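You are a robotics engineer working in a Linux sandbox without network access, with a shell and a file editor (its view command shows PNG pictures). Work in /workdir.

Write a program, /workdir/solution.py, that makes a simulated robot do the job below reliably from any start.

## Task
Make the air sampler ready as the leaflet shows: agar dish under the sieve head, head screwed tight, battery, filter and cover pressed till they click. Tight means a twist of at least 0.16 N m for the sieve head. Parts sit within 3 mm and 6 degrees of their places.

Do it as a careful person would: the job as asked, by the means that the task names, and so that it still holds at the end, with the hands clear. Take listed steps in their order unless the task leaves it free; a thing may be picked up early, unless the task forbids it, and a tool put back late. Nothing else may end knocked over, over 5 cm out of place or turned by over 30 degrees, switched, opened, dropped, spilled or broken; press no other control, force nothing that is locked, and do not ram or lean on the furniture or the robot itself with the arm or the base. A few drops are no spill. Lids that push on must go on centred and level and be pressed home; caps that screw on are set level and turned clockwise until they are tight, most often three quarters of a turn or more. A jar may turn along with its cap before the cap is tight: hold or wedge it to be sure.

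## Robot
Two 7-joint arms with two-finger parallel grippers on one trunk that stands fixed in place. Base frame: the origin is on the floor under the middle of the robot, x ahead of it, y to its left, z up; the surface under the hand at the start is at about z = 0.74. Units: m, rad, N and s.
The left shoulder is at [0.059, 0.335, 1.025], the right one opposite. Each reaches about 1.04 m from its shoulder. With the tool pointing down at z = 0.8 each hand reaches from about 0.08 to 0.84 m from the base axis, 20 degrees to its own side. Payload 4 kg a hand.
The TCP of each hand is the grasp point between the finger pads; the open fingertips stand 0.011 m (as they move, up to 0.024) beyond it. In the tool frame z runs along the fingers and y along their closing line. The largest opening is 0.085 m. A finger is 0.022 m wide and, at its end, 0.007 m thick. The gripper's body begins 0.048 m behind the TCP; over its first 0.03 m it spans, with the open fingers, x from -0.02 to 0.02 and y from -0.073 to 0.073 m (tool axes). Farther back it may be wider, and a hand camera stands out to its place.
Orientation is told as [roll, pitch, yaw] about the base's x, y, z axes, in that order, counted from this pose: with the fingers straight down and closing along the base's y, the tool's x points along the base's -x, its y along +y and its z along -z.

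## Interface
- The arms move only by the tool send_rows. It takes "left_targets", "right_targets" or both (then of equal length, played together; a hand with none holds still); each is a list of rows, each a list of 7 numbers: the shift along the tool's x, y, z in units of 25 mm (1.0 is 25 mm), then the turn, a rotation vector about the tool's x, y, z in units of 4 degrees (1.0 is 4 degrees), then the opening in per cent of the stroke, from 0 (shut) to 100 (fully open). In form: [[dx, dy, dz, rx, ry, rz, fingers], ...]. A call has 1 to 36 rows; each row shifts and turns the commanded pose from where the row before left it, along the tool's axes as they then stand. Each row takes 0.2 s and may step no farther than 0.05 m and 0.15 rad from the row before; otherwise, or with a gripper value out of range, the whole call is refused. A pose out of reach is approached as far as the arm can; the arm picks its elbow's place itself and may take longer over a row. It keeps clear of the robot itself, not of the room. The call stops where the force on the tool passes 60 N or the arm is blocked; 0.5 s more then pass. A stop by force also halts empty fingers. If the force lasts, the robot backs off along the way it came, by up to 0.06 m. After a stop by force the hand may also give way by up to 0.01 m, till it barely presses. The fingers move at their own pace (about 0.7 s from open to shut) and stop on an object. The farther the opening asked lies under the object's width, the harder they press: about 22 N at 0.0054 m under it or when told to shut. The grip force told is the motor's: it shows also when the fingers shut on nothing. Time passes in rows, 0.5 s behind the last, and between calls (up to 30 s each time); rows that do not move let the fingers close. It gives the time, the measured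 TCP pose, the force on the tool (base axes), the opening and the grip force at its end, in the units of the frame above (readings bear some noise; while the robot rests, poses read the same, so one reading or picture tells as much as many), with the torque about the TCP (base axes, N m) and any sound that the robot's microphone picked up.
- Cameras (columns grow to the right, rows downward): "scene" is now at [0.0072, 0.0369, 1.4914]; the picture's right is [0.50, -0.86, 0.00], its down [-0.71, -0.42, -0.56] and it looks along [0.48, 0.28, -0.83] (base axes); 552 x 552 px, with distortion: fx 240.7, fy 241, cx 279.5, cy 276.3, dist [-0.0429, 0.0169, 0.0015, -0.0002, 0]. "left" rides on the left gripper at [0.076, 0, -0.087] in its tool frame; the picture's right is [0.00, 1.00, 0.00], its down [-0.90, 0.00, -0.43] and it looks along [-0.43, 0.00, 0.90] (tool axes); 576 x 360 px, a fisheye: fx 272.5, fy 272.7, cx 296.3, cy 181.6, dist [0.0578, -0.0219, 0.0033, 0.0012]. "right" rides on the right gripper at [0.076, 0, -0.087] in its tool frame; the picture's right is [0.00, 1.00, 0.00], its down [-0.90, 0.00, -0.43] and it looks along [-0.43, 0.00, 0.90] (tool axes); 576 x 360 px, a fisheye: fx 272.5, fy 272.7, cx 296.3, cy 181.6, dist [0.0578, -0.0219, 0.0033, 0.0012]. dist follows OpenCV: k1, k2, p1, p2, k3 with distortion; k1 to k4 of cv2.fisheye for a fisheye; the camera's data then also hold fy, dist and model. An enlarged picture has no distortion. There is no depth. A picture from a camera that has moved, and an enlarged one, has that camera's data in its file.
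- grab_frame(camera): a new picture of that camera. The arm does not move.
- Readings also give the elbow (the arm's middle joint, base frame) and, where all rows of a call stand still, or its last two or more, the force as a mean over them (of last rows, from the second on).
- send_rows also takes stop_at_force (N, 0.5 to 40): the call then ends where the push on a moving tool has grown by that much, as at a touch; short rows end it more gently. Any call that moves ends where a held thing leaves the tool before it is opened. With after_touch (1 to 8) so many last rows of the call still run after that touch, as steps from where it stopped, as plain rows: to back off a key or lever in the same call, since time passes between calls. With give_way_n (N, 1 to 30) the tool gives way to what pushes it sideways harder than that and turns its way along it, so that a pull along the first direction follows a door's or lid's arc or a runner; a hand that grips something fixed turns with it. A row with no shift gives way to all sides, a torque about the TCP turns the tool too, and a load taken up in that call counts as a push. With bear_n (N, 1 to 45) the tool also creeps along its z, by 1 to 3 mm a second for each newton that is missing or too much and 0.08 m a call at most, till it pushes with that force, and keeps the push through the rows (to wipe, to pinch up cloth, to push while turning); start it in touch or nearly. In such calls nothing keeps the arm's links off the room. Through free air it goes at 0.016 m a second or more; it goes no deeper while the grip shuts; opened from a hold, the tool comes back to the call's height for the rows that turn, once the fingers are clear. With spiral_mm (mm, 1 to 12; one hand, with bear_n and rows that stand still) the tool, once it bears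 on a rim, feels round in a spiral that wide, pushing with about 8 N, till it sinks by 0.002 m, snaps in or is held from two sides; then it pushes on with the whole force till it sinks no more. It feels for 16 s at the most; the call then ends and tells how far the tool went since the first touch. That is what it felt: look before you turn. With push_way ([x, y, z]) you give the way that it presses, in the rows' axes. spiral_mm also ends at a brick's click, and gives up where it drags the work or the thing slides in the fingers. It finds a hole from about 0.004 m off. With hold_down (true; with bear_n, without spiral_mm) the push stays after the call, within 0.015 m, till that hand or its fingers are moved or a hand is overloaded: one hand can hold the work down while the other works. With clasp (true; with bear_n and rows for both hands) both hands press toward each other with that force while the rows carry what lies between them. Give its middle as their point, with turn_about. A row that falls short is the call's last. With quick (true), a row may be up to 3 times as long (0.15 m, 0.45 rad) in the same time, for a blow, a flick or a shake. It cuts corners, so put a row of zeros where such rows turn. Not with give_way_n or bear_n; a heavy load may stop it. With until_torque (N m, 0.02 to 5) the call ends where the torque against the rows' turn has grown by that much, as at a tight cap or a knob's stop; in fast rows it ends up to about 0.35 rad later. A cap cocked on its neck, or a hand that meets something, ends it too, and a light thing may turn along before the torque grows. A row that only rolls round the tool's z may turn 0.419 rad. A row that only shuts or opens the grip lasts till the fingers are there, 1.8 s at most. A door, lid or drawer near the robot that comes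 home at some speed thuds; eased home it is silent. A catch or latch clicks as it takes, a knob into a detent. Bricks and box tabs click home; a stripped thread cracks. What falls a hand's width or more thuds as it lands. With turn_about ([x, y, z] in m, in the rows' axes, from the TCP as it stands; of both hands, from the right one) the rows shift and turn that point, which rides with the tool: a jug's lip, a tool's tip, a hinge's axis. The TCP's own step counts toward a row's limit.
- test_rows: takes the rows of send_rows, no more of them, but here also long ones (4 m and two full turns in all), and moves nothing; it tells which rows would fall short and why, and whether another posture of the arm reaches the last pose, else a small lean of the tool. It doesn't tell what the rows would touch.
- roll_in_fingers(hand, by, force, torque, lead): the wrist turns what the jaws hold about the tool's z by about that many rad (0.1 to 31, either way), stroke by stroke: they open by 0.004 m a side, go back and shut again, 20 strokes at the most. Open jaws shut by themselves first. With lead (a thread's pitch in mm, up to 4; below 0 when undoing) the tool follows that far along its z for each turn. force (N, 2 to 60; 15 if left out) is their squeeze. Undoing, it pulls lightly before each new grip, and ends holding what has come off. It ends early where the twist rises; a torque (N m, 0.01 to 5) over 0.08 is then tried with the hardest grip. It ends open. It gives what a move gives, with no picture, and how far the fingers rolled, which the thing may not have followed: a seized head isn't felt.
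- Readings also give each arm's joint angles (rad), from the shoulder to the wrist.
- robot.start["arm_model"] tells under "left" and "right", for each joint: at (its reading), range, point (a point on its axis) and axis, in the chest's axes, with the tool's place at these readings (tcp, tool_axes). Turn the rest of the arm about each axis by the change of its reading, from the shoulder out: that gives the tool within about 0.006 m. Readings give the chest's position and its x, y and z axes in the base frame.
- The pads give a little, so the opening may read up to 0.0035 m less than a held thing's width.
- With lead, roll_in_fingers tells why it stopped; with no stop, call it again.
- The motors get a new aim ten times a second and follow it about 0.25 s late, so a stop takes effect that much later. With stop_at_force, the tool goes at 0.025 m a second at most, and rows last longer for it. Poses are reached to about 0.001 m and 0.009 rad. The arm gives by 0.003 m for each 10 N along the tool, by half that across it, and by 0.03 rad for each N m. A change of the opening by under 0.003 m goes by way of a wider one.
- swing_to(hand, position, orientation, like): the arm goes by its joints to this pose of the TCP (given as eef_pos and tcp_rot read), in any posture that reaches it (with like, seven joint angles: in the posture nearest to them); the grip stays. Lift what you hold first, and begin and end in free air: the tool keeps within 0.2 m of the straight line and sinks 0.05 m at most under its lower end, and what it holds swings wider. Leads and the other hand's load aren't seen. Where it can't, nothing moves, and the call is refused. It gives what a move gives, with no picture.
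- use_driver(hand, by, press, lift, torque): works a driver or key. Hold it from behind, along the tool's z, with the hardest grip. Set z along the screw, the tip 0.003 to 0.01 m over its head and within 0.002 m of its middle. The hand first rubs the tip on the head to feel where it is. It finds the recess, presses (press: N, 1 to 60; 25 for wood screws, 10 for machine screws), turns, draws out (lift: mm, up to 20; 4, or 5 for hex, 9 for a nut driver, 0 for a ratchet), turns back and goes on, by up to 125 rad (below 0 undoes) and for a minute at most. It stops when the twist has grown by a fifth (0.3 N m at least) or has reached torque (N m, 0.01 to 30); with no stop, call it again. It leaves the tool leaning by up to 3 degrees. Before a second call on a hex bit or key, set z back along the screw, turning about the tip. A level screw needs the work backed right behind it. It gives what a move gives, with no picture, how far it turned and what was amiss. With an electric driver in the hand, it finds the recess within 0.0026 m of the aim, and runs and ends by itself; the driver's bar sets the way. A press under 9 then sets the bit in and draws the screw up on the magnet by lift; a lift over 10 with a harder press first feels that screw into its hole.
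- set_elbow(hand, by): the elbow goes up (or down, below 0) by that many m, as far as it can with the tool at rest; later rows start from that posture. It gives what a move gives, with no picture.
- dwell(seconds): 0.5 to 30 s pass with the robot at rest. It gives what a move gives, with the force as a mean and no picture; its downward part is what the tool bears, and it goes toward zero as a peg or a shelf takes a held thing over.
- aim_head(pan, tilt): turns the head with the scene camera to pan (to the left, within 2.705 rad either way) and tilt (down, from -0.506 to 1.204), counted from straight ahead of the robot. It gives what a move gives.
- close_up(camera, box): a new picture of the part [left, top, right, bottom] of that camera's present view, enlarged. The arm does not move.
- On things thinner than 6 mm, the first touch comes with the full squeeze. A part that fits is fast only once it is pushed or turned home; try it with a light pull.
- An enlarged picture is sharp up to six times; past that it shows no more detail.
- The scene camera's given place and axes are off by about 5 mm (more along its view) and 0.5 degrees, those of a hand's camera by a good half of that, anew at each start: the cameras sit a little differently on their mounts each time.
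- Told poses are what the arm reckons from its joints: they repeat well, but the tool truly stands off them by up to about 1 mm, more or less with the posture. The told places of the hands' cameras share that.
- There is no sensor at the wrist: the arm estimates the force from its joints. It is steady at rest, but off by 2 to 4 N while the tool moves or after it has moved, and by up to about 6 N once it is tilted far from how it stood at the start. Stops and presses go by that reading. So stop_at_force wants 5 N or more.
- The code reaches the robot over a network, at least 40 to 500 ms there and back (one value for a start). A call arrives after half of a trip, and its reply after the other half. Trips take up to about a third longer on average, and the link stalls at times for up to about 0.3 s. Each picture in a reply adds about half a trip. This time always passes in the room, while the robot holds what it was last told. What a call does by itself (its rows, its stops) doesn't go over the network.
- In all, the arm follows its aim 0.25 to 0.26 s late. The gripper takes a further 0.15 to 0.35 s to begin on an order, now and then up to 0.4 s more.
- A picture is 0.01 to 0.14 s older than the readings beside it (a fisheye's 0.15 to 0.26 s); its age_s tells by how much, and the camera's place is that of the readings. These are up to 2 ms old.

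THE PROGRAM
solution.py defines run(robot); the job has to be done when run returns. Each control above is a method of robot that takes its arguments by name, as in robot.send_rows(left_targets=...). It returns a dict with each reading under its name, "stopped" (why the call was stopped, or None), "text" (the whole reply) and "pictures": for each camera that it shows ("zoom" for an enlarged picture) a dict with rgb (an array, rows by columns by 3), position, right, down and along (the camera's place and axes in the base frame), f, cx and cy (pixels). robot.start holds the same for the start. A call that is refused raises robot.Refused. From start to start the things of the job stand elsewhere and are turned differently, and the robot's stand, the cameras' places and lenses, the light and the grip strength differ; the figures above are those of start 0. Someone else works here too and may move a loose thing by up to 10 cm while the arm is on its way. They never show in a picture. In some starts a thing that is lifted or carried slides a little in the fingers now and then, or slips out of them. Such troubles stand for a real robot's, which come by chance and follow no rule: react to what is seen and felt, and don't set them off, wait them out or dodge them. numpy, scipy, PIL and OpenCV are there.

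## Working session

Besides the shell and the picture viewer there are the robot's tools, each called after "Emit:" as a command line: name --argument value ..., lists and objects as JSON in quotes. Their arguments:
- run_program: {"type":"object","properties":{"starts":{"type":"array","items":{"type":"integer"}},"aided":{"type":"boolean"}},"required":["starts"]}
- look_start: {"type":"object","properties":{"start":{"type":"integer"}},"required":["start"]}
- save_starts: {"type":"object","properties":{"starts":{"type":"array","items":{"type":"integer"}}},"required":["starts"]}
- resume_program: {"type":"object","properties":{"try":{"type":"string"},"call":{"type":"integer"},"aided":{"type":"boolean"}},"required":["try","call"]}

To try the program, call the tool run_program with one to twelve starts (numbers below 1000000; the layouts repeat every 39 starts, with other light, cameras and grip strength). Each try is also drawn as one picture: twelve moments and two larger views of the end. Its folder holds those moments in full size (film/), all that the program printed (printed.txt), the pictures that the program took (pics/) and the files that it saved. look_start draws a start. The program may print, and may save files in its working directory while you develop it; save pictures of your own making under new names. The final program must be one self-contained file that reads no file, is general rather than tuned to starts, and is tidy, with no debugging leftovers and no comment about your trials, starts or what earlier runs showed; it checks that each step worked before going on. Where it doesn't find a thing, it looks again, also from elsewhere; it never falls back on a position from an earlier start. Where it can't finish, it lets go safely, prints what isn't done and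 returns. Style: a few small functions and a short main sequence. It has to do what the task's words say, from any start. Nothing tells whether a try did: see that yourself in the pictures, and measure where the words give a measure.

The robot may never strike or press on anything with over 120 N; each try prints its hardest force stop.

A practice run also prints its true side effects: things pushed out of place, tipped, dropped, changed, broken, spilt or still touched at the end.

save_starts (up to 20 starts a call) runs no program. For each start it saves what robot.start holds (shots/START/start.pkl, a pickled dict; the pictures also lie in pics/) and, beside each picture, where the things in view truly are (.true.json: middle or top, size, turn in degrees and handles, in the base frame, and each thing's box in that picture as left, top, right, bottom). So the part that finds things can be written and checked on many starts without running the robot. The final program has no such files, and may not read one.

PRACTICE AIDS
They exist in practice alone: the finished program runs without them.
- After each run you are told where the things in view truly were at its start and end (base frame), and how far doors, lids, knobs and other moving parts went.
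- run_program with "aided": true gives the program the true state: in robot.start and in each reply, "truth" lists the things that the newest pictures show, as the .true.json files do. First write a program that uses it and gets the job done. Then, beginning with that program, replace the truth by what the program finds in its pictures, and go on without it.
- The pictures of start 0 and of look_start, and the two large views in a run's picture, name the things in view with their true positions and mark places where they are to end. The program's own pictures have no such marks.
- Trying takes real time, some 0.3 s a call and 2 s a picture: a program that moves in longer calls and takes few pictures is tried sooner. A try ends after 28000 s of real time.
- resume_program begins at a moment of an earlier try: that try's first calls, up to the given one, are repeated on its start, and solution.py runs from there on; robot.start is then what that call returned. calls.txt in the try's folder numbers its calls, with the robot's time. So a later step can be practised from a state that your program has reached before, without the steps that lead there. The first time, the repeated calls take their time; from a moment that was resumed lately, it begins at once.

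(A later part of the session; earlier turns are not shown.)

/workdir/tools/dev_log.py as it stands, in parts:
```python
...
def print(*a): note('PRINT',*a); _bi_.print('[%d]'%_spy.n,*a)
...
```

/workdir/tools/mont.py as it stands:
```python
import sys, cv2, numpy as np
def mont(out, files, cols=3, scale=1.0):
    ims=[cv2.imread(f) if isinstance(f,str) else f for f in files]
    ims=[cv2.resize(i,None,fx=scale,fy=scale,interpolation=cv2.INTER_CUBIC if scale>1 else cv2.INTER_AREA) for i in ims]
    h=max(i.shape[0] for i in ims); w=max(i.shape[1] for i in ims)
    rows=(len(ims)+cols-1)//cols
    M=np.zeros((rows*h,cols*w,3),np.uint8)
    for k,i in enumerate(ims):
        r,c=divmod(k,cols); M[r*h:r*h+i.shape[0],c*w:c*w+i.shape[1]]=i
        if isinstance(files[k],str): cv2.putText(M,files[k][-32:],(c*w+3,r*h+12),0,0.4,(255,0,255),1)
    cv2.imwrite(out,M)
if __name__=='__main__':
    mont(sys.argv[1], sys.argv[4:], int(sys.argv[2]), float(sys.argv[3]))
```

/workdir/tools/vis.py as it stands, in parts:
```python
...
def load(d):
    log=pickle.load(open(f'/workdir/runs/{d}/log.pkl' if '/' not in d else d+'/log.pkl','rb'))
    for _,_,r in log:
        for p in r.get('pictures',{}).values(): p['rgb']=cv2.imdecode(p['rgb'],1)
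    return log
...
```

```bash
cd /workdir/tools; sed -n '/^\[20 /,/^\[40 /p' ../runs/011_start1/notes.txt | grep -v -e 'local [lhcdfs]' -e 'search [lhcdfs]' | cut -c1-190; python3 - <<'E'
from vis import *
log=load('011_start1')
for k in range(20,27):
    n,a,r=log[k]; print(k,n,r.get('time'),r.get('left_eef_pos'),r.get('left_opening'),r.get('left_grip_force'),r.get('heard'),[(t['centre'],t['yaw'],t['tilt']) for t in r.get('truth',[]) if t['name']=='battery pack'])
ks=[k for k,(n,a,r) in enumerate(log) if n=='close_up' and 22<k<=39]; print(ks)
mont('/workdir/tmp/a.png',[log[k][2]['pictures']['zoom']['rgb'][...,::-1] for k in (ks[0],ks[-2],ks[-1])],3,.85)
E
```

```text
[20 42] at <390.9 601.4 783.5 | 171.3 0.4 0.1> [0.57 0.18 0.13]
[21 44] gripped 0.0439 30.4
[22 46]    .. send_rows {} stopped in row 5 (left hand): the held thing left the tool; the commanded pose is now the measured one None [0.3, -0.3, -1.7] [0.9, 0.2, 0.5]
[22 46] PRINT Trouble: stopped in row 5 (left hand): the held thing left the tool; the commanded pose is now the measured one
[28 52] travel left 0 4.6 [0.26 1.5  1.   1.5  0.   0.  ]
[31 57]   search battery 0 0 None  [0.51 0.49 0.5  0.51 0.48 0.21 0.42 0.69 0.42 0.56]
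[31 57] plan look at the table 0.1753 left <290.8 471.3 980.0 | -45.0 0.0 0.0>
[31 57] travel left 0 1.6 [0.27 0.55 0.98 1.81 0.   0.  ]
[33 61]   search battery 0 0 None  [0.68 0.51 0.53 0.41 0.53 0.31 0.53 0.36 0.52 0.19]
[33 61] plan look at the table 0.005477 left <291.3 721.3 980.0 | -45.0 0.0 0.0>
[33 61] travel left 0 1.8 [0.45 1.04 0.98 1.32 0.   0.  ]
[35 65]   search battery 0.5975 0.5926 <352.8 648.0 740.0 | 100.8 0.0 -0.0> MISS [-11.2   0.   14.4] tilt 90 [0.6  0.59 0.57 0.37 0.56 0.28 0.54 0.52 0.52 0.49]
[35 65] plan take the battery 0.687 left <352.8 648.0 783.2 | -79.2 -0.0 0.0> 0.044
[35 65] travel left 0 1 [ 0.43  0.83  0.91  0.93 -0.    0.  ]
[37 70]   local battery 0.6757 <359.5 645.9 740.0 | 100.2 0.0 0.0> MISS [-4.5 -2.1 14.3] tilt 90
[37 70] plan take the battery 0.609 left <359.5 645.9 783.2 | -79.8 -0.0 -0.0> 0.044
[39 73]   local battery 0.3443 <359.2 646.8 740.0 | 100.1 0.0 0.0> MISS [-4.8 -1.2 14.3] tilt 90
[39 73]   search battery 0 0 None  [0.68 0.41 0.61 0.42 0.61 0.13 0.59 0.35 0.56 0.12]
[39 73] PRINT Trouble: the battery is no longer where it was
[45 80] plan take the battery 0.6055 left <359.5 645.9 783.2 | -79.8 -0.0 -0.0> 0.044
[45 80] travel left 0 0.2 [ 0.44  0.81  0.91  0.94 -0.   -0.  ]
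[47 81]   local battery 0.7432 <365.9 646.3 740.0 | 100.3 0.0 0.0> MISS [ 2.  -1.7 14.3] tilt 90
[47 81] plan take the battery 0.6036 left <366.0 646.4 783.2 | -79.7 -0.0 -0.0> 0.044
[49 84]   local battery 0.3516 <367.4 648.7 740.0 | 100.2 0.0 0.0> MISS [ 3.4  0.7 14.3] tilt 90
[49 84]   search battery 0 0 None  [0.68 0.39 0.62 0.08 0.61 0.41 0.57 0.35 0.57 0.11]
[49 84] PRINT Trouble: the battery is no longer where it was
[55 91] plan take the battery 0.6032 left <366.0 646.4 783.2 | -79.7 -0.0 -0.0> 0.044
[55 91] travel left 0 0.2 [ 0.44  0.8   0.91  0.95 -0.   -0.  ]
[57 92]   local battery 0.7973 <367.1 646.4 740.0 | 100.2 0.0 0.0> MISS [ 3.1 -1.5 14.3] tilt 90
[57 92] plan take the battery 0.6055 left <367.1 646.5 783.2 | -79.8 -0.0 -0.0> 0.044
[59 96]   local battery 0.3607 <367.4 648.4 740.0 | 100.2 0.0 0.0> MISS [ 3.4  0.4 14.3] tilt 90
[59 96]   search battery 0 0 None  [0.68 0.41 0.62 0.41 0.6  0.1  0.6  0.34 0.52 0.21]
[59 96] PRINT Trouble: the battery is no longer where it was
[65 103] plan take the battery 0.6039 left <367.1 646.5 783.2 | -79.8 -0.0 -0.0> 0.044
[65 103] travel left 0 0.2 [ 0.44  0.8   0.91  0.95 -0.   -0.  ]
[67 104]   local battery 0.7867 <367.4 646.9 740.0 | 100.2 0.0 0.0> MISS [ 3.4 -1.  14.3] tilt 90
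[67 104] plan take the battery 0.6063 left <367.4 647.0 783.2 | -79.8 -0.0 -0.0> 0.044
[69 107]   local battery 0.3571 <368.2 648.5 740.0 | 100.1 0.0 0.0> MISS [ 4.2  0.5 14.3] tilt 90
[69 107]   search battery 0 0 None  [0.71 0.39 0.63 0.34 0.6  0.41 0.6  0.1  0.57 0.1 ]
[69 107] PRINT Trouble: the battery is no longer where it was
[75 114] plan take the battery 0.6039 left <367.4 647.0 783.2 | -79.8 -0.0 -0.0> 0.044
[75 114] travel left 0 0.2 [ 0.44  0.8   0.91  0.95 -0.   -0.  ]
[77 115]   local battery 0.7027 <367.0 646.7 740.0 | 100.2 0.0 0.0> MISS [ 3.  -1.3 14.3] tilt 90
[77 115] plan take the battery 0.6031 left <367.0 646.7 783.2 | -79.8 -0.0 -0.0> 0.044
[79 118]   local battery 0.3462 <367.5 648.8 740.0 | 100.2 0.0 0.0> MISS [ 3.5  0.8 14.3] tilt 90
[79 118]   search battery 0 0 None  [0.68 0.4  0.61 0.41 0.61 0.1  0.57 0.13 0.57 0.34]
[79 118] PRINT Trouble: the battery is no longer where it was
[79 118] travel left 0 2.4 [0.26 1.5  1.   1.5  0.   0.  ]
[80 122] PRINT Not fitted: battery, filter, dish, head, cover
[80 122] cpu 24.61
20 send_rows 41.9 [0.3909, 0.6014, 0.7835] 0.0603 0.0 None [([0.391, 0.601, 0.765], -9.0, 0)]
21 send_rows 44.0 [0.3909, 0.6014, 0.7836] 0.0439 30.4 None [([0.391, 0.601, 0.766], -9.0, 0)]
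22 send_rows 46.1 [0.3907, 0.6018, 0.9066] 0.0364 0.0 None [([0.364, 0.648, 0.751], -170.0, 90)]
23 dwell 47.2 [0.3907, 0.6018, 0.9065] 0.0364 0.0 None [([0.364, 0.648, 0.751], -170.0, 90)]
24 send_rows 48.4 [0.3907, 0.6018, 0.9065] 0.0424 0.1 None [([0.364, 0.648, 0.751], -170.0, 90)]
25 send_rows 49.3 [0.3907, 0.6018, 0.9065] 0.0424 0.0 None [([0.364, 0.648, 0.751], -170.0, 90)]
26 dwell 50.4 [0.3907, 0.6018, 0.9065] 0.0424 0.0 None [([0.364, 0.648, 0.751], -170.0, 90)]
[31, 33, 35, 37, 39]
```

View /workdir/tmp/a.png

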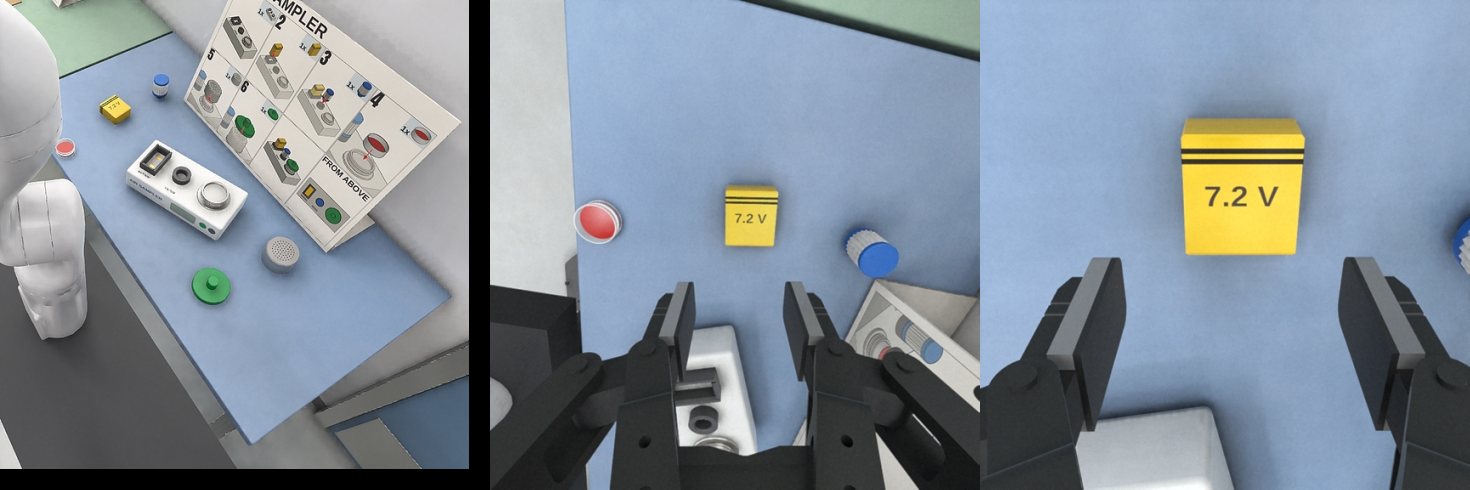

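```bash
cd /workdir && wc -l src/*.py tools/*.py && cat src/a_shapes.py src/b_vision.py
```

```text
  175 src/a_shapes.py
  202 src/b_vision.py
  150 src/c_arm.py
  227 src/d_bench.py
  263 src/e_steps.py
   38 tools/ba1.py
   27 tools/ba2.py
   15 tools/ba3.py
   13 tools/ba4.py
   30 tools/ba5.py
   15 tools/ba6.py
   45 tools/base.py
   59 tools/dev_log.py
    8 tools/ed.py
   13 tools/mont.py
   14 tools/rect.py
   15 tools/show.py
   19 tools/t_cal.py
   11 tools/t_cal2.py
    9 tools/t_over.py
   17 tools/t_table.py
   14 tools/t_wall.py
   62 tools/vis.py
 1441 total
"""Makes the air sampler ready in the leaflet's order: battery, filter, dish, sieve head, cover.

Things are modelled as a few rounded blocks. The same blocks serve to find them in pictures, to
measure them by their outlines and to keep the hands clear of them. Poses are 4 x 4 matrices.
"""
from collections import namedtuple
from copy import copy
from functools import lru_cache
from itertools import product

import cv2
import numpy as np
from numpy.linalg import inv
from scipy.spatial.transform import Rotation

MM = 0.001
TABLE_Z = 0.74
UP = np.array([0.0, 0.0, 1.0])
TOOL_DOWN = np.diag([-1.0, 1.0, -1.0, 1.0])


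# ------------------------------------------------------------------------------------- shapes

Solid = namedtuple("Solid", "colour x y low high half_x half_y corner bevel under wall")


def block(colour, length, width, low, high, x=0, y=0, corner=0, bevel=0, under=0, wall=np.inf):
    """An upright block in mm, rounded at its corners, its upper edge and its under edge."""
    sizes = (x, y, low, high, length / 2, width / 2, corner, bevel, under, wall)
    return Solid(colour, *(MM * size for size in sizes))


def disc(colour, diameter, low, high, **details):
    return block(colour, diameter, diameter, low, high, corner=diameter / 2, **details)


SHAPES = {
    "table": [block("table", 780, 425, -1, 0)],
    "leaflet": [block("not table", 420, 70, -3, 0, y=35), block(None, 430, 260, -4, 2, y=190)],
    "sampler": [block("white", 200, 96, 4, 48, corner=6, bevel=6, under=6),
                block("dark", 33, 55, 48, 63, x=-68), disc("dark", 33, 48, 60, x=-12),
                disc("metal", 58, 48, 51, x=55, bevel=1), disc(None, 47, 51, 65, x=55)],
    "battery": [block("yellow", 22, 44, 0, 50.7, bevel=1.6, under=1.6)],
    "filter": [disc("blue", 31.9, 44.2, 49, bevel=1), disc("blue", 31.9, 11, 15),
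               disc(None, 32.5, 14.5, 44.2), disc(None, 17, 0, 11)],
    "dish": [disc("red", 35.9, 6, 6.1), disc("rim", 36.9, 15.1, 15.11),
             disc(None, 36, 0, 6), disc(None, 38, 0, 15, wall=1)],
    "head": [disc("metal", 52.3, 32.2, 32.21), disc("holes", 35.3, 32.2, 32.21), disc(None, 54.6, 0, 31.2)],
    "cover": [disc("green", 61.5, 0, 10, bevel=1.3), disc(None, 18, 10, 27)],
}
# What the hands keep away from, with a margin: in the table's, the leaflet's and the base frame.
ROOM = [block(None, 3000, 900, -50, 0), block(None, 4000, 400, 0, 1500, y=395),
        block(None, 1000, 900, 0, 60, x=-1020), block(None, 1000, 400, 0, 320, x=-1060, y=240)]
BOARD = [block(None, 440, 350, -20, 10, y=159)]
TRUNK = [block(None, 270, 920, 840, 910), disc(None, 150, 900, 1600),
         disc(None, 140, 900, 1400, x=60, y=330), disc(None, 140, 900, 1400, x=60, y=-330)]
IDLE_HAND = [block(None, 175, 160, -400, 20, x=25, corner=50)]
# The grey flanks and the rubber faces of the open finger pads, in a frame along the closing line.
ACROSS = np.array([[1.0, 0, 0, 0], [0, 0, -1, 0], [0, 1, 0, 0], [0, 0, 0, 1]])
OPEN_PADS = [solid for side in (-1, 1) for solid in (
    block("metal", 0.01, 34.1, side * 46.6 - 2.5, side * 46.6 + 2.5, x=11, y=-9.55),
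    block("black", 22.3, 44, side * 43.4 - 0.75, side * 43.4 + 0.75, y=-11, corner=5))]

# In the sampler's frame: a part's place along it, and the height of its foot at the mouth and when
# seated. Over the part's foot: the fingertips and the middle of the hold. Its widths to the fingers.
Part = namedtuple("Part", "x mouth seat tips hold widths")
PARTS = {name: Part(*(MM * np.array(size) for size in sizes)) for name, sizes in {
    "battery": (-68, 63, 48, 21, 38, (44, 22)),
    "filter": (-12, 60, 49, 22, 37, (32,)),
    "dish": (55, 65, 60, 7.5, 13, (38,)),
    "head": (55, 65, 61, 15, 25, (54,)),
    "cover": (55, 84, 77, 13, 22, (18,)),
}.items()}
CLICKING = ("battery", "filter", "cover")


def fingertip(opening):
    """How far the fingertips stand beyond the TCP; the fingers swing on 57 mm links."""
    return np.sqrt(0.05715 ** 2 - (opening / 2 - 0.005) ** 2) - 0.0324


def finger_solids(opening):
    """Pad, back and knuckle of both fingers, in the tool frame."""
    tip, half = fingertip(opening) / MM, opening / 2 / MM
    layers = [(23, 0, 7.5, 38, 0), (18, 7, 14, 45, 7), (38, 2, 34, 100, 40)]
    return [block(None, width, outer - inner, tip - back, tip - front, y=side * (half + (inner + outer) / 2))
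            for width, inner, outer, back, front in layers for side in (-1, 1)]


def hand_balls(opening):
    """Centres and radii of balls that fill the hand, its camera and the wrist, in the tool frame."""
    tip, half = fingertip(opening) / MM, opening / 2 / MM
    finger = [(x, half + 3.5, tip - 3.5, 4) for x in (-8, 0, 8)]
    finger += [(x, half + 7, tip - back, 7.5) for x in (-4, 4) for back in (14, 24, 34)]
    finger += [(x, half + 18, tip - 54, 16) for x in (-4, 4)] + [(0, half / 2 + 33, -54, 20), (0, 50, -75, 22)]
    body = [(0, 0, -90, 42), (0, 0, -135, 46), (0, 0, -185, 48), (0, 0, -245, 50), (0, 0, -310, 60),
            (82, 0, -102, 27), (60, 0, -125, 22), (-48, 0, -125, 25), (50, 25, -170, 28), (50, -25, -170, 28)]
    balls = MM * np.array(body + finger + [(x, -y, z, radius) for x, y, z, radius in finger])
    return balls[:, :3], balls[:, 3]


# ----------------------------------------------------------------------------------- geometry

def frame(position=(0, 0, 0), yaw=0.0, pitch=0.0, roll=0.0):
    """A pose, or a stack of poses if the arguments are arrays."""
    angles = np.stack(np.broadcast_arrays(roll, pitch, yaw), -1)
    shape = np.broadcast_shapes(angles.shape, np.shape(position))[:-1]
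    turn = Rotation.from_euler("xyz", angles.reshape(-1, 3)).as_matrix()
    pose = np.tile(np.eye(4), shape + (1, 1))
    pose[..., :3, :3] = turn.reshape(angles.shape + (3,))
    pose[..., :3, 3] = position
    return pose


def angles_of(pose):
    """Yaw, pitch and roll of a pose."""
    return Rotation.from_matrix(pose[:3, :3]).as_euler("ZYX")


def gap(pose, other):
    return np.linalg.norm(pose[..., :3, 3] - other[..., :3, 3], axis=-1)


def grid(xs, ys, zs=(0.0,)):
    return np.stack(np.meshgrid(xs, ys, zs), -1).reshape(-1, 3)


def spins(count):
    """Turns about z, evenly spread over the circle."""
    return frame(yaw=np.arange(count) * 2 * np.pi / count)


def shifted(pose, offset):
    return frame(offset) @ pose


def carry(pose, points):
    """Points given in the frame of a pose (or of each of a stack), in the frame outside it."""
    return points @ np.swapaxes(pose[..., :3, :3], -1, -2) + pose[..., None, :3, 3]


def distance_to(solid, points):
    """Signed distance from points, in the frame of a thing, to one of its solids."""
    dx = np.abs(points[..., 0] - solid.x) - solid.half_x + solid.corner
    dy = np.abs(points[..., 1] - solid.y) - solid.half_y + solid.corner
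    side = np.hypot(dx.clip(0), dy.clip(0)) + np.maximum(dx, dy).clip(None, 0) - solid.corner
    side = np.maximum(side, -side - solid.wall)
    over = np.maximum(solid.low - points[..., 2], points[..., 2] - solid.high)
    return np.hypot(side.clip(0), over.clip(0)) + np.maximum(side, over).clip(None, 0)


def distance(bodies, points):
    """Signed distance from points to the nearest of some (solids, pose) bodies."""
    nearest = np.ones(points.shape[:-1])
    for solids, pose in bodies:
        local = (points - pose[:3, 3]) @ pose[:3, :3]
        for solid in solids:
            nearest = np.minimum(nearest, distance_to(solid, local))
    return nearest


@lru_cache(maxsize=None)
def vertices(solid):
    """Points whose convex hull is the solid."""
    angle = (np.arange(64) + 0.5) * np.pi / 32
    way = np.stack([np.cos(angle), np.sin(angle)], 1)
    arc = [(1 - np.sin(a), 1 - np.cos(a)) for a in np.linspace(0, np.pi / 2, 5)]
    levels = ([(solid.high - solid.bevel * depth, solid.bevel * inset) for depth, inset in arc]
              + [(solid.low + solid.under * depth, solid.under * inset) for depth, inset in arc])
    rings = []
    for z, inset in levels:
        radius = max(solid.corner - inset, 0)
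        core = np.array([solid.half_x, solid.half_y]) - inset - radius
        rings.append(np.c_[np.sign(way) * core + way * radius + [solid.x, solid.y], np.full(64, z)])
    return np.unique(np.vstack(rings), axis=0)


# ------------------------------------------------------------------------------------- vision

def ramp(value, zero, one):
    return np.clip((value - zero) / (one - zero), 0, 1)


def colour_maps(rgb):
    """How much each pixel has each colour, with cast and brightness judged by the blue table."""
    image = cv2.GaussianBlur(rgb, (0, 0), 0.8) + 8
    red, blue = (np.log(image[..., k] / image[..., 1]) for k in (0, 2))
    light = image.mean(2)
    table = (blue - red > 0.17) & (blue - red < 0.55) & (blue > 0.07) & (light > 90)
    if table.mean() > 0.02:
        red, blue = red - np.median(red[table]) - 0.15, blue - np.median(blue[table]) + 0.18
        light = light / np.median(light[table])
    else:
        light = light / 160
    plain = ramp(np.hypot(red, blue), 0.19, 0.11)
    maps = {
        "yellow": ramp(-blue, 0.3, 0.6) * ramp(np.abs(red - 0.15), 0.5, 0.3),
        "green": ramp(np.minimum(-red, -blue), 0.15, 0.3) * ramp(-red, 0.28, 0.45),
        "blue": ramp(blue - red, 0.62, 0.85) * ramp(blue, 0.2, 0.35),
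        "red": ramp(red, 0.08, 0.25) * ramp(blue, -0.4, -0.2),
        "white": plain * ramp(light, 0.6, 0.85),
        "metal": plain * ramp(light, 0.3, 0.5),
        "dark": ramp(np.hypot(red, blue), 0.4, 0.25) * ramp(light, 0.95, 0.75),
        "black": ramp(light, 0.7, 0.5),
    }
    maps["table"] = ramp(np.hypot(red + 0.15, blue - 0.18), 0.18, 0.1) * ramp(light, 0.45, 0.6)
    maps["not table"] = 1 - maps["table"]
    maps["rim"] = cv2.GaussianBlur(light, (0, 0), 1.0) / cv2.GaussianBlur(light, (0, 0), 2.5) - 1
    maps["holes"] = -maps["rim"]
    return maps


def camera_pose(picture):
    pose = np.eye(4)
    pose[:3] = np.transpose([picture[key] for key in ("right", "down", "along", "position")])
    return pose


class View:
    """A picture, the pose of its camera and the bodies that screen a part of it."""

    def __init__(self, picture, pose=None, screens=()):
        self.picture, self.screens = picture, list(screens)
        self.pose = camera_pose(picture) if pose is None else pose
        self.rgb = picture["rgb"].astype(np.float32)
        self.maps = colour_maps(self.rgb)

    def behind(self, bodies):
        view = copy(self)
        view.screens = self.screens + bodies
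        return view

    def project(self, points):
        local = (points - self.pose[:3, 3]) @ self.pose[:3, :3]
        centre = np.array([self.picture["cx"], self.picture["cy"]]) - 0.5
        return local[..., :2] / local[..., 2:].clip(0.01) * self.picture["f"] + centre

    def holds(self, pixels):
        return ((pixels > 3) & (pixels < np.array(self.rgb.shape[1::-1]) - 4)).all(-1)

    def unhidden(self, points, bodies):
        rays = points + np.multiply.outer(np.geomspace(0.004, 0.8, 60), self.pose[:3, 3] - points)
        return distance(bodies, rays).min(0) > -0.2 * MM


def sample(image, pixels):
    """Values of an image at rows of pixel positions."""
    return cv2.remap(image, pixels.astype(np.float32), None, cv2.INTER_LINEAR,
                     borderMode=cv2.BORDER_REPLICATE)


def outline(view, solid, pose):
    """Points on a solid's silhouette (in its thing's frame) and their outward picture normals."""
    corners = vertices(solid)
    pixels = view.project(carry(pose, corners))
    loop = cv2.convexHull(pixels.astype(np.float32), returnPoints=False)[:, 0]
    start, end = loop, np.roll(loop, -1)
    sides = pixels[end] - pixels[start]
    lengths = np.linalg.norm(sides, axis=1) + 1e-9
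    ends = np.cumsum(lengths)
    along = np.arange(0.5, ends[-1], max(3, ends[-1] / 250))
    k = np.searchsorted(ends, along)
    back = ((ends[k] - along) / lengths[k])[:, None]
    normals = np.c_[sides[k, 1], -sides[k, 0]] / lengths[k, None]
    return corners[start[k]] * back + corners[end[k]] * (1 - back), normals


def find_edges(view, colour, pixels, normals, span):
    """Along each normal, the nearby edge at which the colour ends, and how distinct it is."""
    steps = np.arange(-span - 3, span + 3.25, 0.5)
    lines = pixels[:, None] + steps[:, None] * normals[:, None]
    across = normals[:, None, ::-1] * [1, -1]
    profile = sum(sample(view.rgb, lines + k * across) for k in (-1, 0, 1)) / 3
    slope = np.linalg.norm(np.roll(profile, -2, 1) - np.roll(profile, 2, 1), axis=2)
    share = sample(view.maps[colour], lines)
    gate = np.maximum(np.roll(share, 4, 1) * (1 - np.roll(share, -4, 1)), 0.3 * (span < 5))
    if colour == "metal":
        gate = 0.7
    elif colour in ("rim", "holes"):
        gate, slope = 1.0, 300 * share.clip(0)
    peak = (slope >= np.roll(slope, 1, 1)) & (slope > np.roll(slope, -1, 1)) & (np.abs(steps) <= span)
    merit = peak * gate * ramp(slope, 6, 40)
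    rows, k = np.arange(len(pixels)), (merit * np.sqrt(slope) / (1 + (steps / span) ** 2)).argmax(1)
    before, at, after = (slope[rows, k + i] for i in (-1, 0, 1))
    offset = steps[k] + 0.25 * ((after - before) / (2 * at - before - after + 1e-6)).clip(-1, 1)
    return pixels + offset[:, None] * normals, merit[rows, k]


def match_outline(view, solids, pose, span):
    """Visible outline points of a thing, with their normals, matched pixels and weights."""
    matches = [(np.zeros((0, 3)), np.zeros((0, 2)), np.zeros((0, 2)), np.zeros(0))]
    for solid in solids:
        if solid.colour not in view.maps:
            continue
        points, normals = outline(view, solid, pose)
        pixels = view.project(carry(pose, points))
        in_front = view.screens + [([other for other in solids if other != solid], pose)]
        seen = view.holds(pixels) & view.unhidden(carry(pose, points), in_front)
        if seen.any():
            points, normals, pixels = points[seen], normals[seen], pixels[seen]
            matches.append((points, normals, *find_edges(view, solid.colour, pixels, normals, span)))
    return [np.concatenate(column) for column in zip(*matches)]


def fit(view, solids, guess, slack, axes=None, spans=(16, 10, 6, 4, 2.5, 2.5)):
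    """Moves a thing till its outline lies on the picture's edges.

    slack is how unsure the guess is along and about the x, y and z of a frame (a level one by default).
    Gives the pose and the share of the visible outline that an edge bears out.
    """
    def moved(change):
        x, y, z, roll, pitch, yaw = np.moveaxis(change * slack, -1, 0)
        return axes @ frame(np.stack([x, y, z], -1), yaw, pitch, roll) @ inv(axes) @ guess

    axes = frame(guess[:3, 3]) if axes is None else axes
    change = np.zeros(6)
    for span in spans:
        points, normals, found, merit = match_outline(view, solids, moved(change), span)
        if len(points) < 12:
            return guess, 0.0
        for _ in range(4):
            trials = moved(change + np.vstack([np.zeros(6), 0.01 * np.eye(6)]))
            errors = ((view.project(carry(trials, points)) - found) * normals).sum(-1)
            error, slopes = errors[0], (errors[1:] - errors[0]) / 0.01
            weighted = slopes * merit / (1 + (error / (0.2 * span)) ** 2) / span ** 2
            change = change - np.linalg.solve(weighted @ slopes.T + np.eye(6), weighted @ error + change)
    near_enough = np.clip(0.5 * MM * view.picture["f"] / gap(view.pose, guess), 1.2, 2)
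    return moved(change), np.mean((merit > 0.08) & (np.abs(error) < near_enough))


def best_fit(view, solids, guesses, slack, axes=None):
    return max((fit(view, solids, guess, slack, axes) for guess in guesses), key=lambda result: result[1])


def colour_score(view, solids, turn, places):
    """For a thing turned so at each place: how well it has its colours, and lacks them round about."""
    def share(colour, points):
        pixels = view.project(places[:, None] + carry(turn, points))
        return cv2.remap(view.maps[colour], pixels.astype(np.float32), None, cv2.INTER_LINEAR).mean(1)

    middle, shares = shifted(turn, places.mean(0)), []
    for solid in solids:
        if solid.colour in (None, "rim", "holes"):
            continue
        spread = np.linspace(-0.92, 0.92, 7)
        points = grid(solid.x + solid.half_x * spread, solid.y + solid.half_y * spread, [solid.low, solid.high])
        points = points[distance_to(solid, points) < 1e-6]
        points = points[view.unhidden(carry(middle, points), [([s for s in solids if s != solid], middle)])]
        if len(points) > 3:
            shares.append(share(solid.colour, points))
    main = solids[0]
    margin = 5 * MM + 0.06 * main.half_x
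    halo = grid(*(np.linspace(-1, 1, 21) * (half + margin) for half in (main.half_x, main.half_y)), [main.high])
    halo = halo[np.abs(distance_to(main, halo) - margin) < 0.3 * margin]
    return sum(shares) / max(len(shares), 1) - 0.7 * share(main.colour, halo)


def search(view, solids, places, turns, count):
    """The few most likely, distinct poses of a thing among some places and turns."""
    main, found = solids[0], []
    for turn in turns:
        probes = carry(turn, grid([-0.4 * main.half_x, 0.4 * main.half_x],
                                  [-0.7 * main.half_y, 0.7 * main.half_y], [main.high]))
        pixels = view.project(places[:, None] + probes)
        likely = places[(sample(view.maps[main.colour], pixels) * view.holds(pixels)).mean(1) > 0.3]
        middles = likely + carry(turn, np.array([[0, 0, main.high]]))
        likely = likely[view.unhidden(middles, view.screens)]
        if len(likely):
            scores = colour_score(view, solids, turn, likely)
            found += [(scores[k], shifted(turn, likely[k])) for k in np.argsort(-scores)[:40]]
    best = []
    for score, pose in sorted(found, key=lambda entry: -entry[0]):
        if score < 0.35 or len(best) == count:
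            break
        if all(gap(pose, other) > 0.012 + 0.15 * main.half_x or np.abs(pose - other).max() > 0.6 for _, other in best):
            best.append((score, pose))
    return best
```

```bash
cd /workdir && cat src/c_arm.py src/d_bench.py
```

```text
# --------------------------------------------------------------------------------------- arms

class Trouble(Exception):
    """A step did not come out as it should."""


STROKE = 0.085
WIDE, NEAR = (180, 0), (125, 25)    # parts of a hand camera's view: half size and drop, in pixels


class Arm:
    """One arm with its gripper and camera."""

    def __init__(self, robot, side):
        self.robot, self.side, self.reply = robot, side, robot.start
        model = robot.start["arm_model"][side]
        points = np.array(model["point"] + [model["tcp"]]) + robot.start["chest position"]
        self.shoulder = np.r_[points[0, :2], points[1, 2]]
        self.links = np.linalg.norm(np.diff(points[1::2], axis=0), axis=1)
        self.sense = -np.sign(model["axis"][0][2])
        self.mount = inv(self.pose) @ camera_pose(robot.start["pictures"][side])
        self.mount_support = 0.0
        self.home = self.pose
        self.jaws = STROKE
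        self.load = None        # the name of the held part
        self.grip = None        # its pose in the tool frame
        self.heard = ""

    def read(self, name):
        return np.array(self.reply[f"{self.side}_{name}"])

    @property
    def pose(self):
        return frame(self.read("eef_pos"), *self.read("tcp_rot")[::-1]) @ TOOL_DOWN

    def to_polar(self, pose):
        """Radius and bearing from the shoulder, height, wrist turn, pitch and roll of a tool pose."""
        x, y = pose[:2, 3] - self.shoulder[:2]
        yaw, pitch, roll = angles_of(pose @ TOOL_DOWN)
        bearing = np.arctan2(y, x)
        return np.array([np.hypot(x, y), bearing, pose[2, 3], (yaw - bearing) % (2 * np.pi) - np.pi, pitch, roll])

    def from_polar(self, polar):
        radius, bearing, height, turn, pitch, roll = np.transpose(polar)
        places = [self.shoulder[0] + radius * np.cos(bearing), self.shoulder[1] + radius * np.sin(bearing), height]
        return frame(np.transpose(places), turn + bearing + np.pi, pitch, roll) @ TOOL_DOWN

    def sweep(self, stops):
        """Poses a row apart that lead through some polar poses."""
        polar = []
        for start, end in zip(stops, stops[1:]):
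            out, around, up, turn, pitch, roll = end - start
            length = np.linalg.norm([out, around * max(start[0], end[0]), up])
            count = int(max(length / 0.035, (abs(turn + around) + abs(pitch) + abs(roll)) / 0.14)) + 1
            polar.append(np.linspace(start, end, count + 1)[1:])
        return self.from_polar(np.vstack(polar))

    def joints_for(self, poses):
        """Joint angles that reach the poses with the elbow up."""
        upper, fore, hand = self.links
        x, y, z = np.moveaxis(poses[..., :3, 3] - hand * poses[..., :3, 2] - self.shoulder, -1, 0)
        bearing = np.arctan2(y, x)
        elbow = np.arccos(np.clip((x * x + y * y + z * z - upper ** 2 - fore ** 2) / (2 * upper * fore), -1, 1))
        lift = np.arctan2(np.hypot(x, y), z) - np.arctan2(fore * np.sin(elbow), upper + fore * np.cos(elbow))
        wrist = inv(frame(yaw=bearing, pitch=lift + elbow)) @ poses
        twist = np.arctan2(wrist[..., 1, 2], wrist[..., 0, 2])
        bend = np.arccos(wrist[..., 2, 2].clip(-1, 1))
        roll = np.arctan2(-wrist[..., 2, 1], wrist[..., 2, 0])
        return np.stack([-self.sense * bearing, lift, 0 * lift, elbow, self.sense * twist, bend,
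                         self.sense * roll], -1)

    def strain(self, poses):
        """0 for a comfortable posture, 1 or more for one too near the ends of the joints."""
        elbow, twist, bend, roll = np.moveaxis(np.abs(self.joints_for(poses))[..., 3:], -1, 0)
        return np.max([(1.0 - elbow) / 0.55, (elbow - 2.25) / 0.2, (twist - 1.2) / 1.2, (bend - 1.75) / 0.2,
                       (0.45 - bend) / 0.3, (roll - 1.9) / 0.7], axis=0).clip(0)

    def take_in(self, reply):
        self.reply = reply
        self.heard += " " + str(reply.get("heard", ""))

    def follow(self, poses, **options):
        """Sends the tool through the poses, a row each. Gives why it stopped, if it did."""
        steps = inv(np.array([self.pose, *poses[:-1]])) @ poses
        turns = Rotation.from_matrix(steps[:, :3, :3]).as_rotvec(degrees=True)
        rows = np.c_[steps[:, :3, 3] / 0.025, turns / 4, np.full(len(steps), 100 * self.jaws / STROKE)].tolist()
        for first in range(0, len(rows), 36):
            self.take_in(self.robot.send_rows(**{f"{self.side}_targets": rows[first:first + 36]}, **options))
            if "out of reach" in self.reply["text"]:
                raise Trouble(f"the {self.side} arm fell short of its aim")
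            if self.reply["stopped"]:
                return self.reply["stopped"]
        return None

    def run_through(self, poses):
        stopped = self.follow(poses)
        if stopped:
            raise Trouble(stopped)

    def move(self, goal):
        """A straight move through free air."""
        self.run_through(line(self.pose, goal, 0.025))

    def feel(self, goal, force, step=0.005):
        """A slow straight move that ends early at a push. Gives whether it did."""
        return bool(self.follow(line(self.pose, goal, step), stop_at_force=force))

    def swing(self, goal):
        self.take_in(self.robot.swing_to(hand=self.side, position=goal[:3, 3].tolist(),
                                         orientation=angles_of(goal @ TOOL_DOWN)[::-1].tolist(),
                                         like=self.joints_for(goal).tolist()))
        if self.reply["stopped"]:
            raise Trouble(self.reply["stopped"])

    def set_jaws(self, opening):
        self.jaws = np.clip(opening, 0, STROKE)
        self.follow([self.pose])

    def look(self, part_of_view):
        half, drop = part_of_view
        lens = self.robot.start["pictures"][self.side]
        column, row = round(lens["cx"]), lens["rgb"].shape[0] // 2 + drop
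        box = [column - half, row - half, column + half, row + half]
        picture = self.robot.close_up(camera=self.side, box=box)["pictures"]["zoom"]
        return View(picture, self.pose @ self.mount, [(finger_solids(self.read("opening")), self.pose)])

    def calibrate(self):
        """Finds how the camera truly sits on the hand, from the open finger pads in its picture."""
        view = self.look(NEAR)
        view.screens = []
        slack = np.array([0.003] * 3 + [0.006] * 3)
        pose, offsets = self.pose @ ACROSS, np.linspace(-0.009, 0.009, 7)
        for tries in (grid(offsets, [0], offsets[1::2]), grid([0], offsets), grid([0], offsets / 3)):
            pose, support = best_fit(view, OPEN_PADS, pose @ frame(tries), slack)
        pose = pose @ inv(ACROSS)
        note("calibrate", self.side, support, inv(self.pose) @ pose)
        if support > self.mount_support:
            self.mount, self.mount_support = inv(pose) @ view.pose, support


def line(start, goal, step):
    """Poses a row apart on the straight way from start to goal."""
    turn = Rotation.from_matrix((inv(start) @ goal)[:3, :3]).as_rotvec()
    count = int(max(gap(start, goal) / step, np.linalg.norm(turn) / 0.14)) + 1
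    share = np.linspace(0, 1, count + 1)[1:, None]
    poses = frame(start[:3, 3] + share * (goal - start)[:3, 3])
    poses[:, :3, :3] = start[:3, :3] @ Rotation.from_rotvec(share * turn).as_matrix()
    return poses


# -------------------------------------------------------------------------------------- bench

class Bench:
    """The arms, and where things stood when they were last seen."""

    def __init__(self, robot):
        self.robot = robot
        self.arms = [Arm(robot, "left"), Arm(robot, "right")]
        self.loose = {}         # poses in the base frame
        self.fitted = {}        # poses in the sampler's frame
        self.clicked = set()

    def pose_of(self, name):
        return self.loose["sampler"] @ self.fitted[name] if name in self.fitted else self.loose[name]

    def seat(self, name):
        return self.loose["sampler"] @ frame((PARTS[name].x, 0, PARTS[name].seat))

    def things(self, but=None):
        """The leaflet, the sampler and the parts as (solids, pose) bodies."""
        poses = {name: self.pose_of(name) for name in [*self.loose, *self.fitted]}
        poses.update({arm.load: arm.pose @ arm.grip for arm in self.arms if arm.load})
        return [(BOARD if name == "leaflet" else SHAPES[name], pose)
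                for name, pose in poses.items() if name not in (but, "table")]


# ----------------------------------------------------------------------------------- planning

TRAVEL_Z = TABLE_Z + 0.165      # the height of the TCP on the way from place to place
LEANS = np.radians([0, 8, -8, 15, -15, 22, -22, 32, -32, 45, -45])


def above(poses):
    poses = poses.copy()
    poses[..., 2, 3] = poses[..., 2, 3].clip(TRAVEL_Z)
    return poses


def cost(bench, arm, poses, opening, but=None):
    """How awkward each pose is for a hand; infinite where it can't go."""
    strain = arm.strain(poses)
    total = np.where(strain < 1, strain ** 2, np.inf)
    centres, radii = hand_balls(opening)
    points = carry(poses[strain < 1], centres)
    idle = [(IDLE_HAND, other.home) for other in bench.arms if other is not arm]
    for body in [(ROOM, bench.loose["table"]), (TRUNK, frame())] + idle + bench.things(but):
        room = (distance([body], points) - radii).min(-1)
        total[strain < 1] += np.where(room > 0, 2 * ramp(room, 0.015, 0) ** 2, np.inf)
    return total


def descent_cost(bench, arm, poses, opening, but):
    """The cost of coming straight down to each pose."""
    way = [poses + share * (above(poses) - poses) for share in (0, 0.12, 0.35, 1)]
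    return cost(bench, arm, np.array(way), opening, but).max(0)


def easiest(bench, arm, poses, opening, but=None):
    """The cost and the pose that suits a hand best; of equal ones, that nearest to how it stands."""
    turns = np.abs(poses - arm.pose)[:, :3, :3].max((1, 2))
    costs = descent_cost(bench, arm, poses, opening, but) + 0.1 * np.sqrt(turns)
    return costs.min() + 0.1 * (gap(arm.pose, arm.home) < 0.02), poses[costs.argmin()]


def cheapest(options, what):
    """The rest of the option whose first entry, its cost, is lowest."""
    best = min(options, key=lambda option: option[0])
    note("plan", what, *[getattr(x, "side", x) for x in best if np.ndim(x) < 3])
    if np.isinf(best[0]):
        raise Trouble(f"no hand has room to {what}")
    return best[1:]


def travel(bench, arm, goal):
    """Takes a hand to a pose above the things by a short, clear way, turning where there is room."""
    for other in bench.arms:
        if other is not arm and goal is not arm.home:
            park(bench, other)
    start, end = arm.to_polar(arm.pose), arm.to_polar(goal)
    bearings = [start[1], end[1], (start[1] + end[1]) / 2, -0.5 * arm.sense]
    routes = [arm.sweep([start, end])] + [
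        arm.sweep([start, np.r_[via, start[3:]], np.r_[via, end[3:]], end])
        for via in grid(np.arange(0.26, 0.7, 0.08), bearings, [max(start[2], end[2])])]
    costs = [cost(bench, arm, route, arm.read("opening"), arm.load)[:-1].sum() + 0.2 * len(route) for route in routes]
    note("travel", arm.side, np.argmin(costs), min(costs), end)
    if np.isinf(min(costs)):
        raise Trouble(f"the {arm.side} hand has no clear way")
    arm.run_through(routes[np.argmin(costs)])


def park(bench, arm):
    if gap(arm.pose, arm.home) > 0.02:
        travel(bench, arm, arm.home)


def draw_back(bench, arm):
    """Pulls an arm in, sets its elbow up and parks it as far to its side as the room allows."""
    _, bearing, height, turn, _, _ = arm.to_polar(arm.pose)
    arm.move(arm.from_polar([0.3, bearing, max(height, 1.0), turn, 0, 0]))
    turn = -1.5 * arm.sense * np.sign(arm.read("joint angles")[6])
    arm.swing(arm.from_polar([0.3, bearing, 1.0, turn, 0, 0]))
    arm.calibrate()
    arc = arm.sweep(np.array([[0.26, arm.sense * bearing, 1.0, turn, 0, 0] for bearing in (-0.6, 1.5)]))
    clear = np.cumprod(distance([(ROOM, bench.loose["table"])], arc[:, :3, 3]) > 0.15)
    arm.home = arc[max(clear.sum() - 1, 0)]
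    park(bench, arm)
    if arm.mount_support < 0.8:
        arm.calibrate()
    if arm.mount_support < 0.5:
        raise Trouble(f"the {arm.side} camera does not show the finger pads clearly")


def holds(name):
    """Ways to hold a part: a penalty, the width held and tool poses all round it, in its frame."""
    part = PARTS[name]
    for lean, (quarters, width) in product(LEANS, enumerate(part.widths)):
        depth = (part.hold - part.tips - 0.011 * abs(np.sin(lean))) / np.cos(lean)
        if depth > MM:
            tool = frame(part.hold * UP, quarters * np.pi / 2, lean) @ TOOL_DOWN
            yield 2 * abs(lean), width, symmetries(name) @ tool @ frame((depth - fingertip(width)) * UP)


def symmetries(name):
    return spins(2 if name == "battery" else 36)


# ------------------------------------------------------------------------------------ finding

ON_TABLE = np.array([0.01, 0.01, 0.0003, 0.004, 0.004, 0.15])
IN_HAND = np.array([0.002, 0.0007, 0.002, 0.01, 0.06, 0.02])
IN_SEAT = np.array([0.002, 0.002, 0.002, 0.04, 0.04, 0.04])
# The least colour score and edge support with which a thing counts as found.
CONVINCING = {"leaflet": (0.7, 0.3), "sampler": (0.4, 0.55), "battery": (0.45, 0.55), "filter": (0.35, 0.5),
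              "dish": (0.5, 0.5), "head": (0.75, 0.45), "cover": (0.6, 0.6)}


def find_table(bench):
    """Looks for the table round the spot that the head looks at, and turns the head till it shows."""
    for pan in (None, 0.0, 0.6, -0.6, 1.2, -1.2):
        if pan is not None:
            bench.robot.aim_head(pan=pan, tilt=0.95)
        view = View(bench.robot.grab_frame(camera="scene")["pictures"]["scene"])
        spot = view.pose[:3, 3] + view.pose[:3, 2] * (TABLE_Z - view.pose[2, 3]) / view.pose[2, 2]
        places = spot + grid(*[np.arange(-0.36, 0.37, 0.02)] * 2)
        for score, guess in search(view, SHAPES["table"], places, spins(72)[36:], 1):
            pose, support = fit(view, SHAPES["table"], guess, ON_TABLE * [3, 3, 0, 0, 0, 1])
            note("table", score, support, pose)
            if support > 0.42:
                return pose
    raise Trouble("the table is nowhere to be seen")


def resting_poses(bench, name):
    """Places on the table and turns in which a thing may be met."""
    table = bench.loose["table"]
    if name == "leaflet":
        return (carry(table, grid(np.arange(-0.22, 0.22, 0.008), np.arange(-0.04, 0.16, 0.008))),
                frame(yaw=angles_of(table)[0] + np.linspace(-0.3, 0.3, 13), roll=np.radians(68)))
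    if name == "sampler":
        return carry(table, grid(np.arange(-0.37, 0.37, 0.008), np.arange(-0.19, 0.19, 0.008))), spins(48)
    places = carry(table, grid(np.arange(-0.4, 0.4, 0.004), np.arange(-0.22, 0.22, 0.004)))
    return places, spins(24)[:12] if name == "battery" else spins(1)


def locate(bench, view, name, afresh=True):
    """Measures a loose thing where it was last seen or, failing that, anywhere on the table."""
    view, solids = view.behind(bench.things(name)), SHAPES[name]
    if name == "sampler":
        solids = solids + [
            solid._replace(colour=None, x=seat[0, 3], low=solid.low + seat[2, 3], high=solid.high + seat[2, 3])
            for part, seat in bench.fitted.items() for solid in SHAPES[part]]
    if name in bench.loose:
        pose, support = fit(view, solids, bench.loose[name], ON_TABLE)
        if support: note("  local", name, support, pose, miss(name, pose))
        if support > 0.58:
            bench.loose[name] = pose
            return True
    if not afresh:
        return False
    sightings = [(score, *fit(view, solids, guess, ON_TABLE))
                 for score, guess in search(view, solids, *resting_poses(bench, name), 5)]
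    least_score, least_support = CONVINCING[name]
    score, pose, support = max(((score, pose, support) for score, pose, support in sightings
                                if score > least_score and support > least_support),
                               key=lambda seen: seen[0] + seen[2], default=(0, None, 0))
    if sightings: note("  search", name, score, support, pose, miss(name, pose), np.array([seen[::2] for seen in sightings]).ravel())
    if pose is not None:
        bench.loose[name] = pose
    return pose is not None


def notice(bench, view):
    """Brings the places of all loose things in a view up to date. Gives their names."""
    in_use = [*bench.fitted, *(arm.load for arm in bench.arms)]
    return [name for name in ("leaflet", "sampler", *PARTS) if name not in in_use and locate(bench, view, name)]


def overview(bench):
    """An enlarged picture of the table from the head camera."""
    view = View(bench.robot.grab_frame(camera="scene")["pictures"]["scene"])
    pixels = view.project(carry(bench.loose["table"], vertices(SHAPES["table"][0])))
    middle, half = (pixels.min(0) + pixels.max(0)) / 2, np.ptp(pixels, axis=0).max() / 2 + 5
    box = np.r_[middle - half, middle + half].round().astype(int).clip(0, len(view.rgb)).tolist()
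    return View(bench.robot.close_up(camera="scene", box=box)["pictures"]["zoom"])


def look_down_at(bench, spot):
    """A wide view of a spot on the table from a hand camera, high above it."""
    poses = frame(spot) @ spins(24) @ TOOL_DOWN @ frame((0.075, 0, -0.24))
    arm, pose = cheapest([(awkward, arm, pose) for arm in bench.arms
                          for awkward, pose in [easiest(bench, arm, poses, STROKE)]], "look at the table")
    travel(bench, arm, pose)
    return arm.look(WIDE)


def survey(bench, wanted):
    """Looks over the table with the head, then with a hand from spot after spot till a thing shows."""
    for arm in bench.arms:
        park(bench, arm)
    if wanted in notice(bench, overview(bench)):
        return
    for spot in carry(bench.loose["table"], grid([0, -0.25, 0.25], [-0.08])):
        if wanted in notice(bench, look_down_at(bench, spot)):
            return
    raise Trouble(f"the {wanted} is nowhere to be seen")
```

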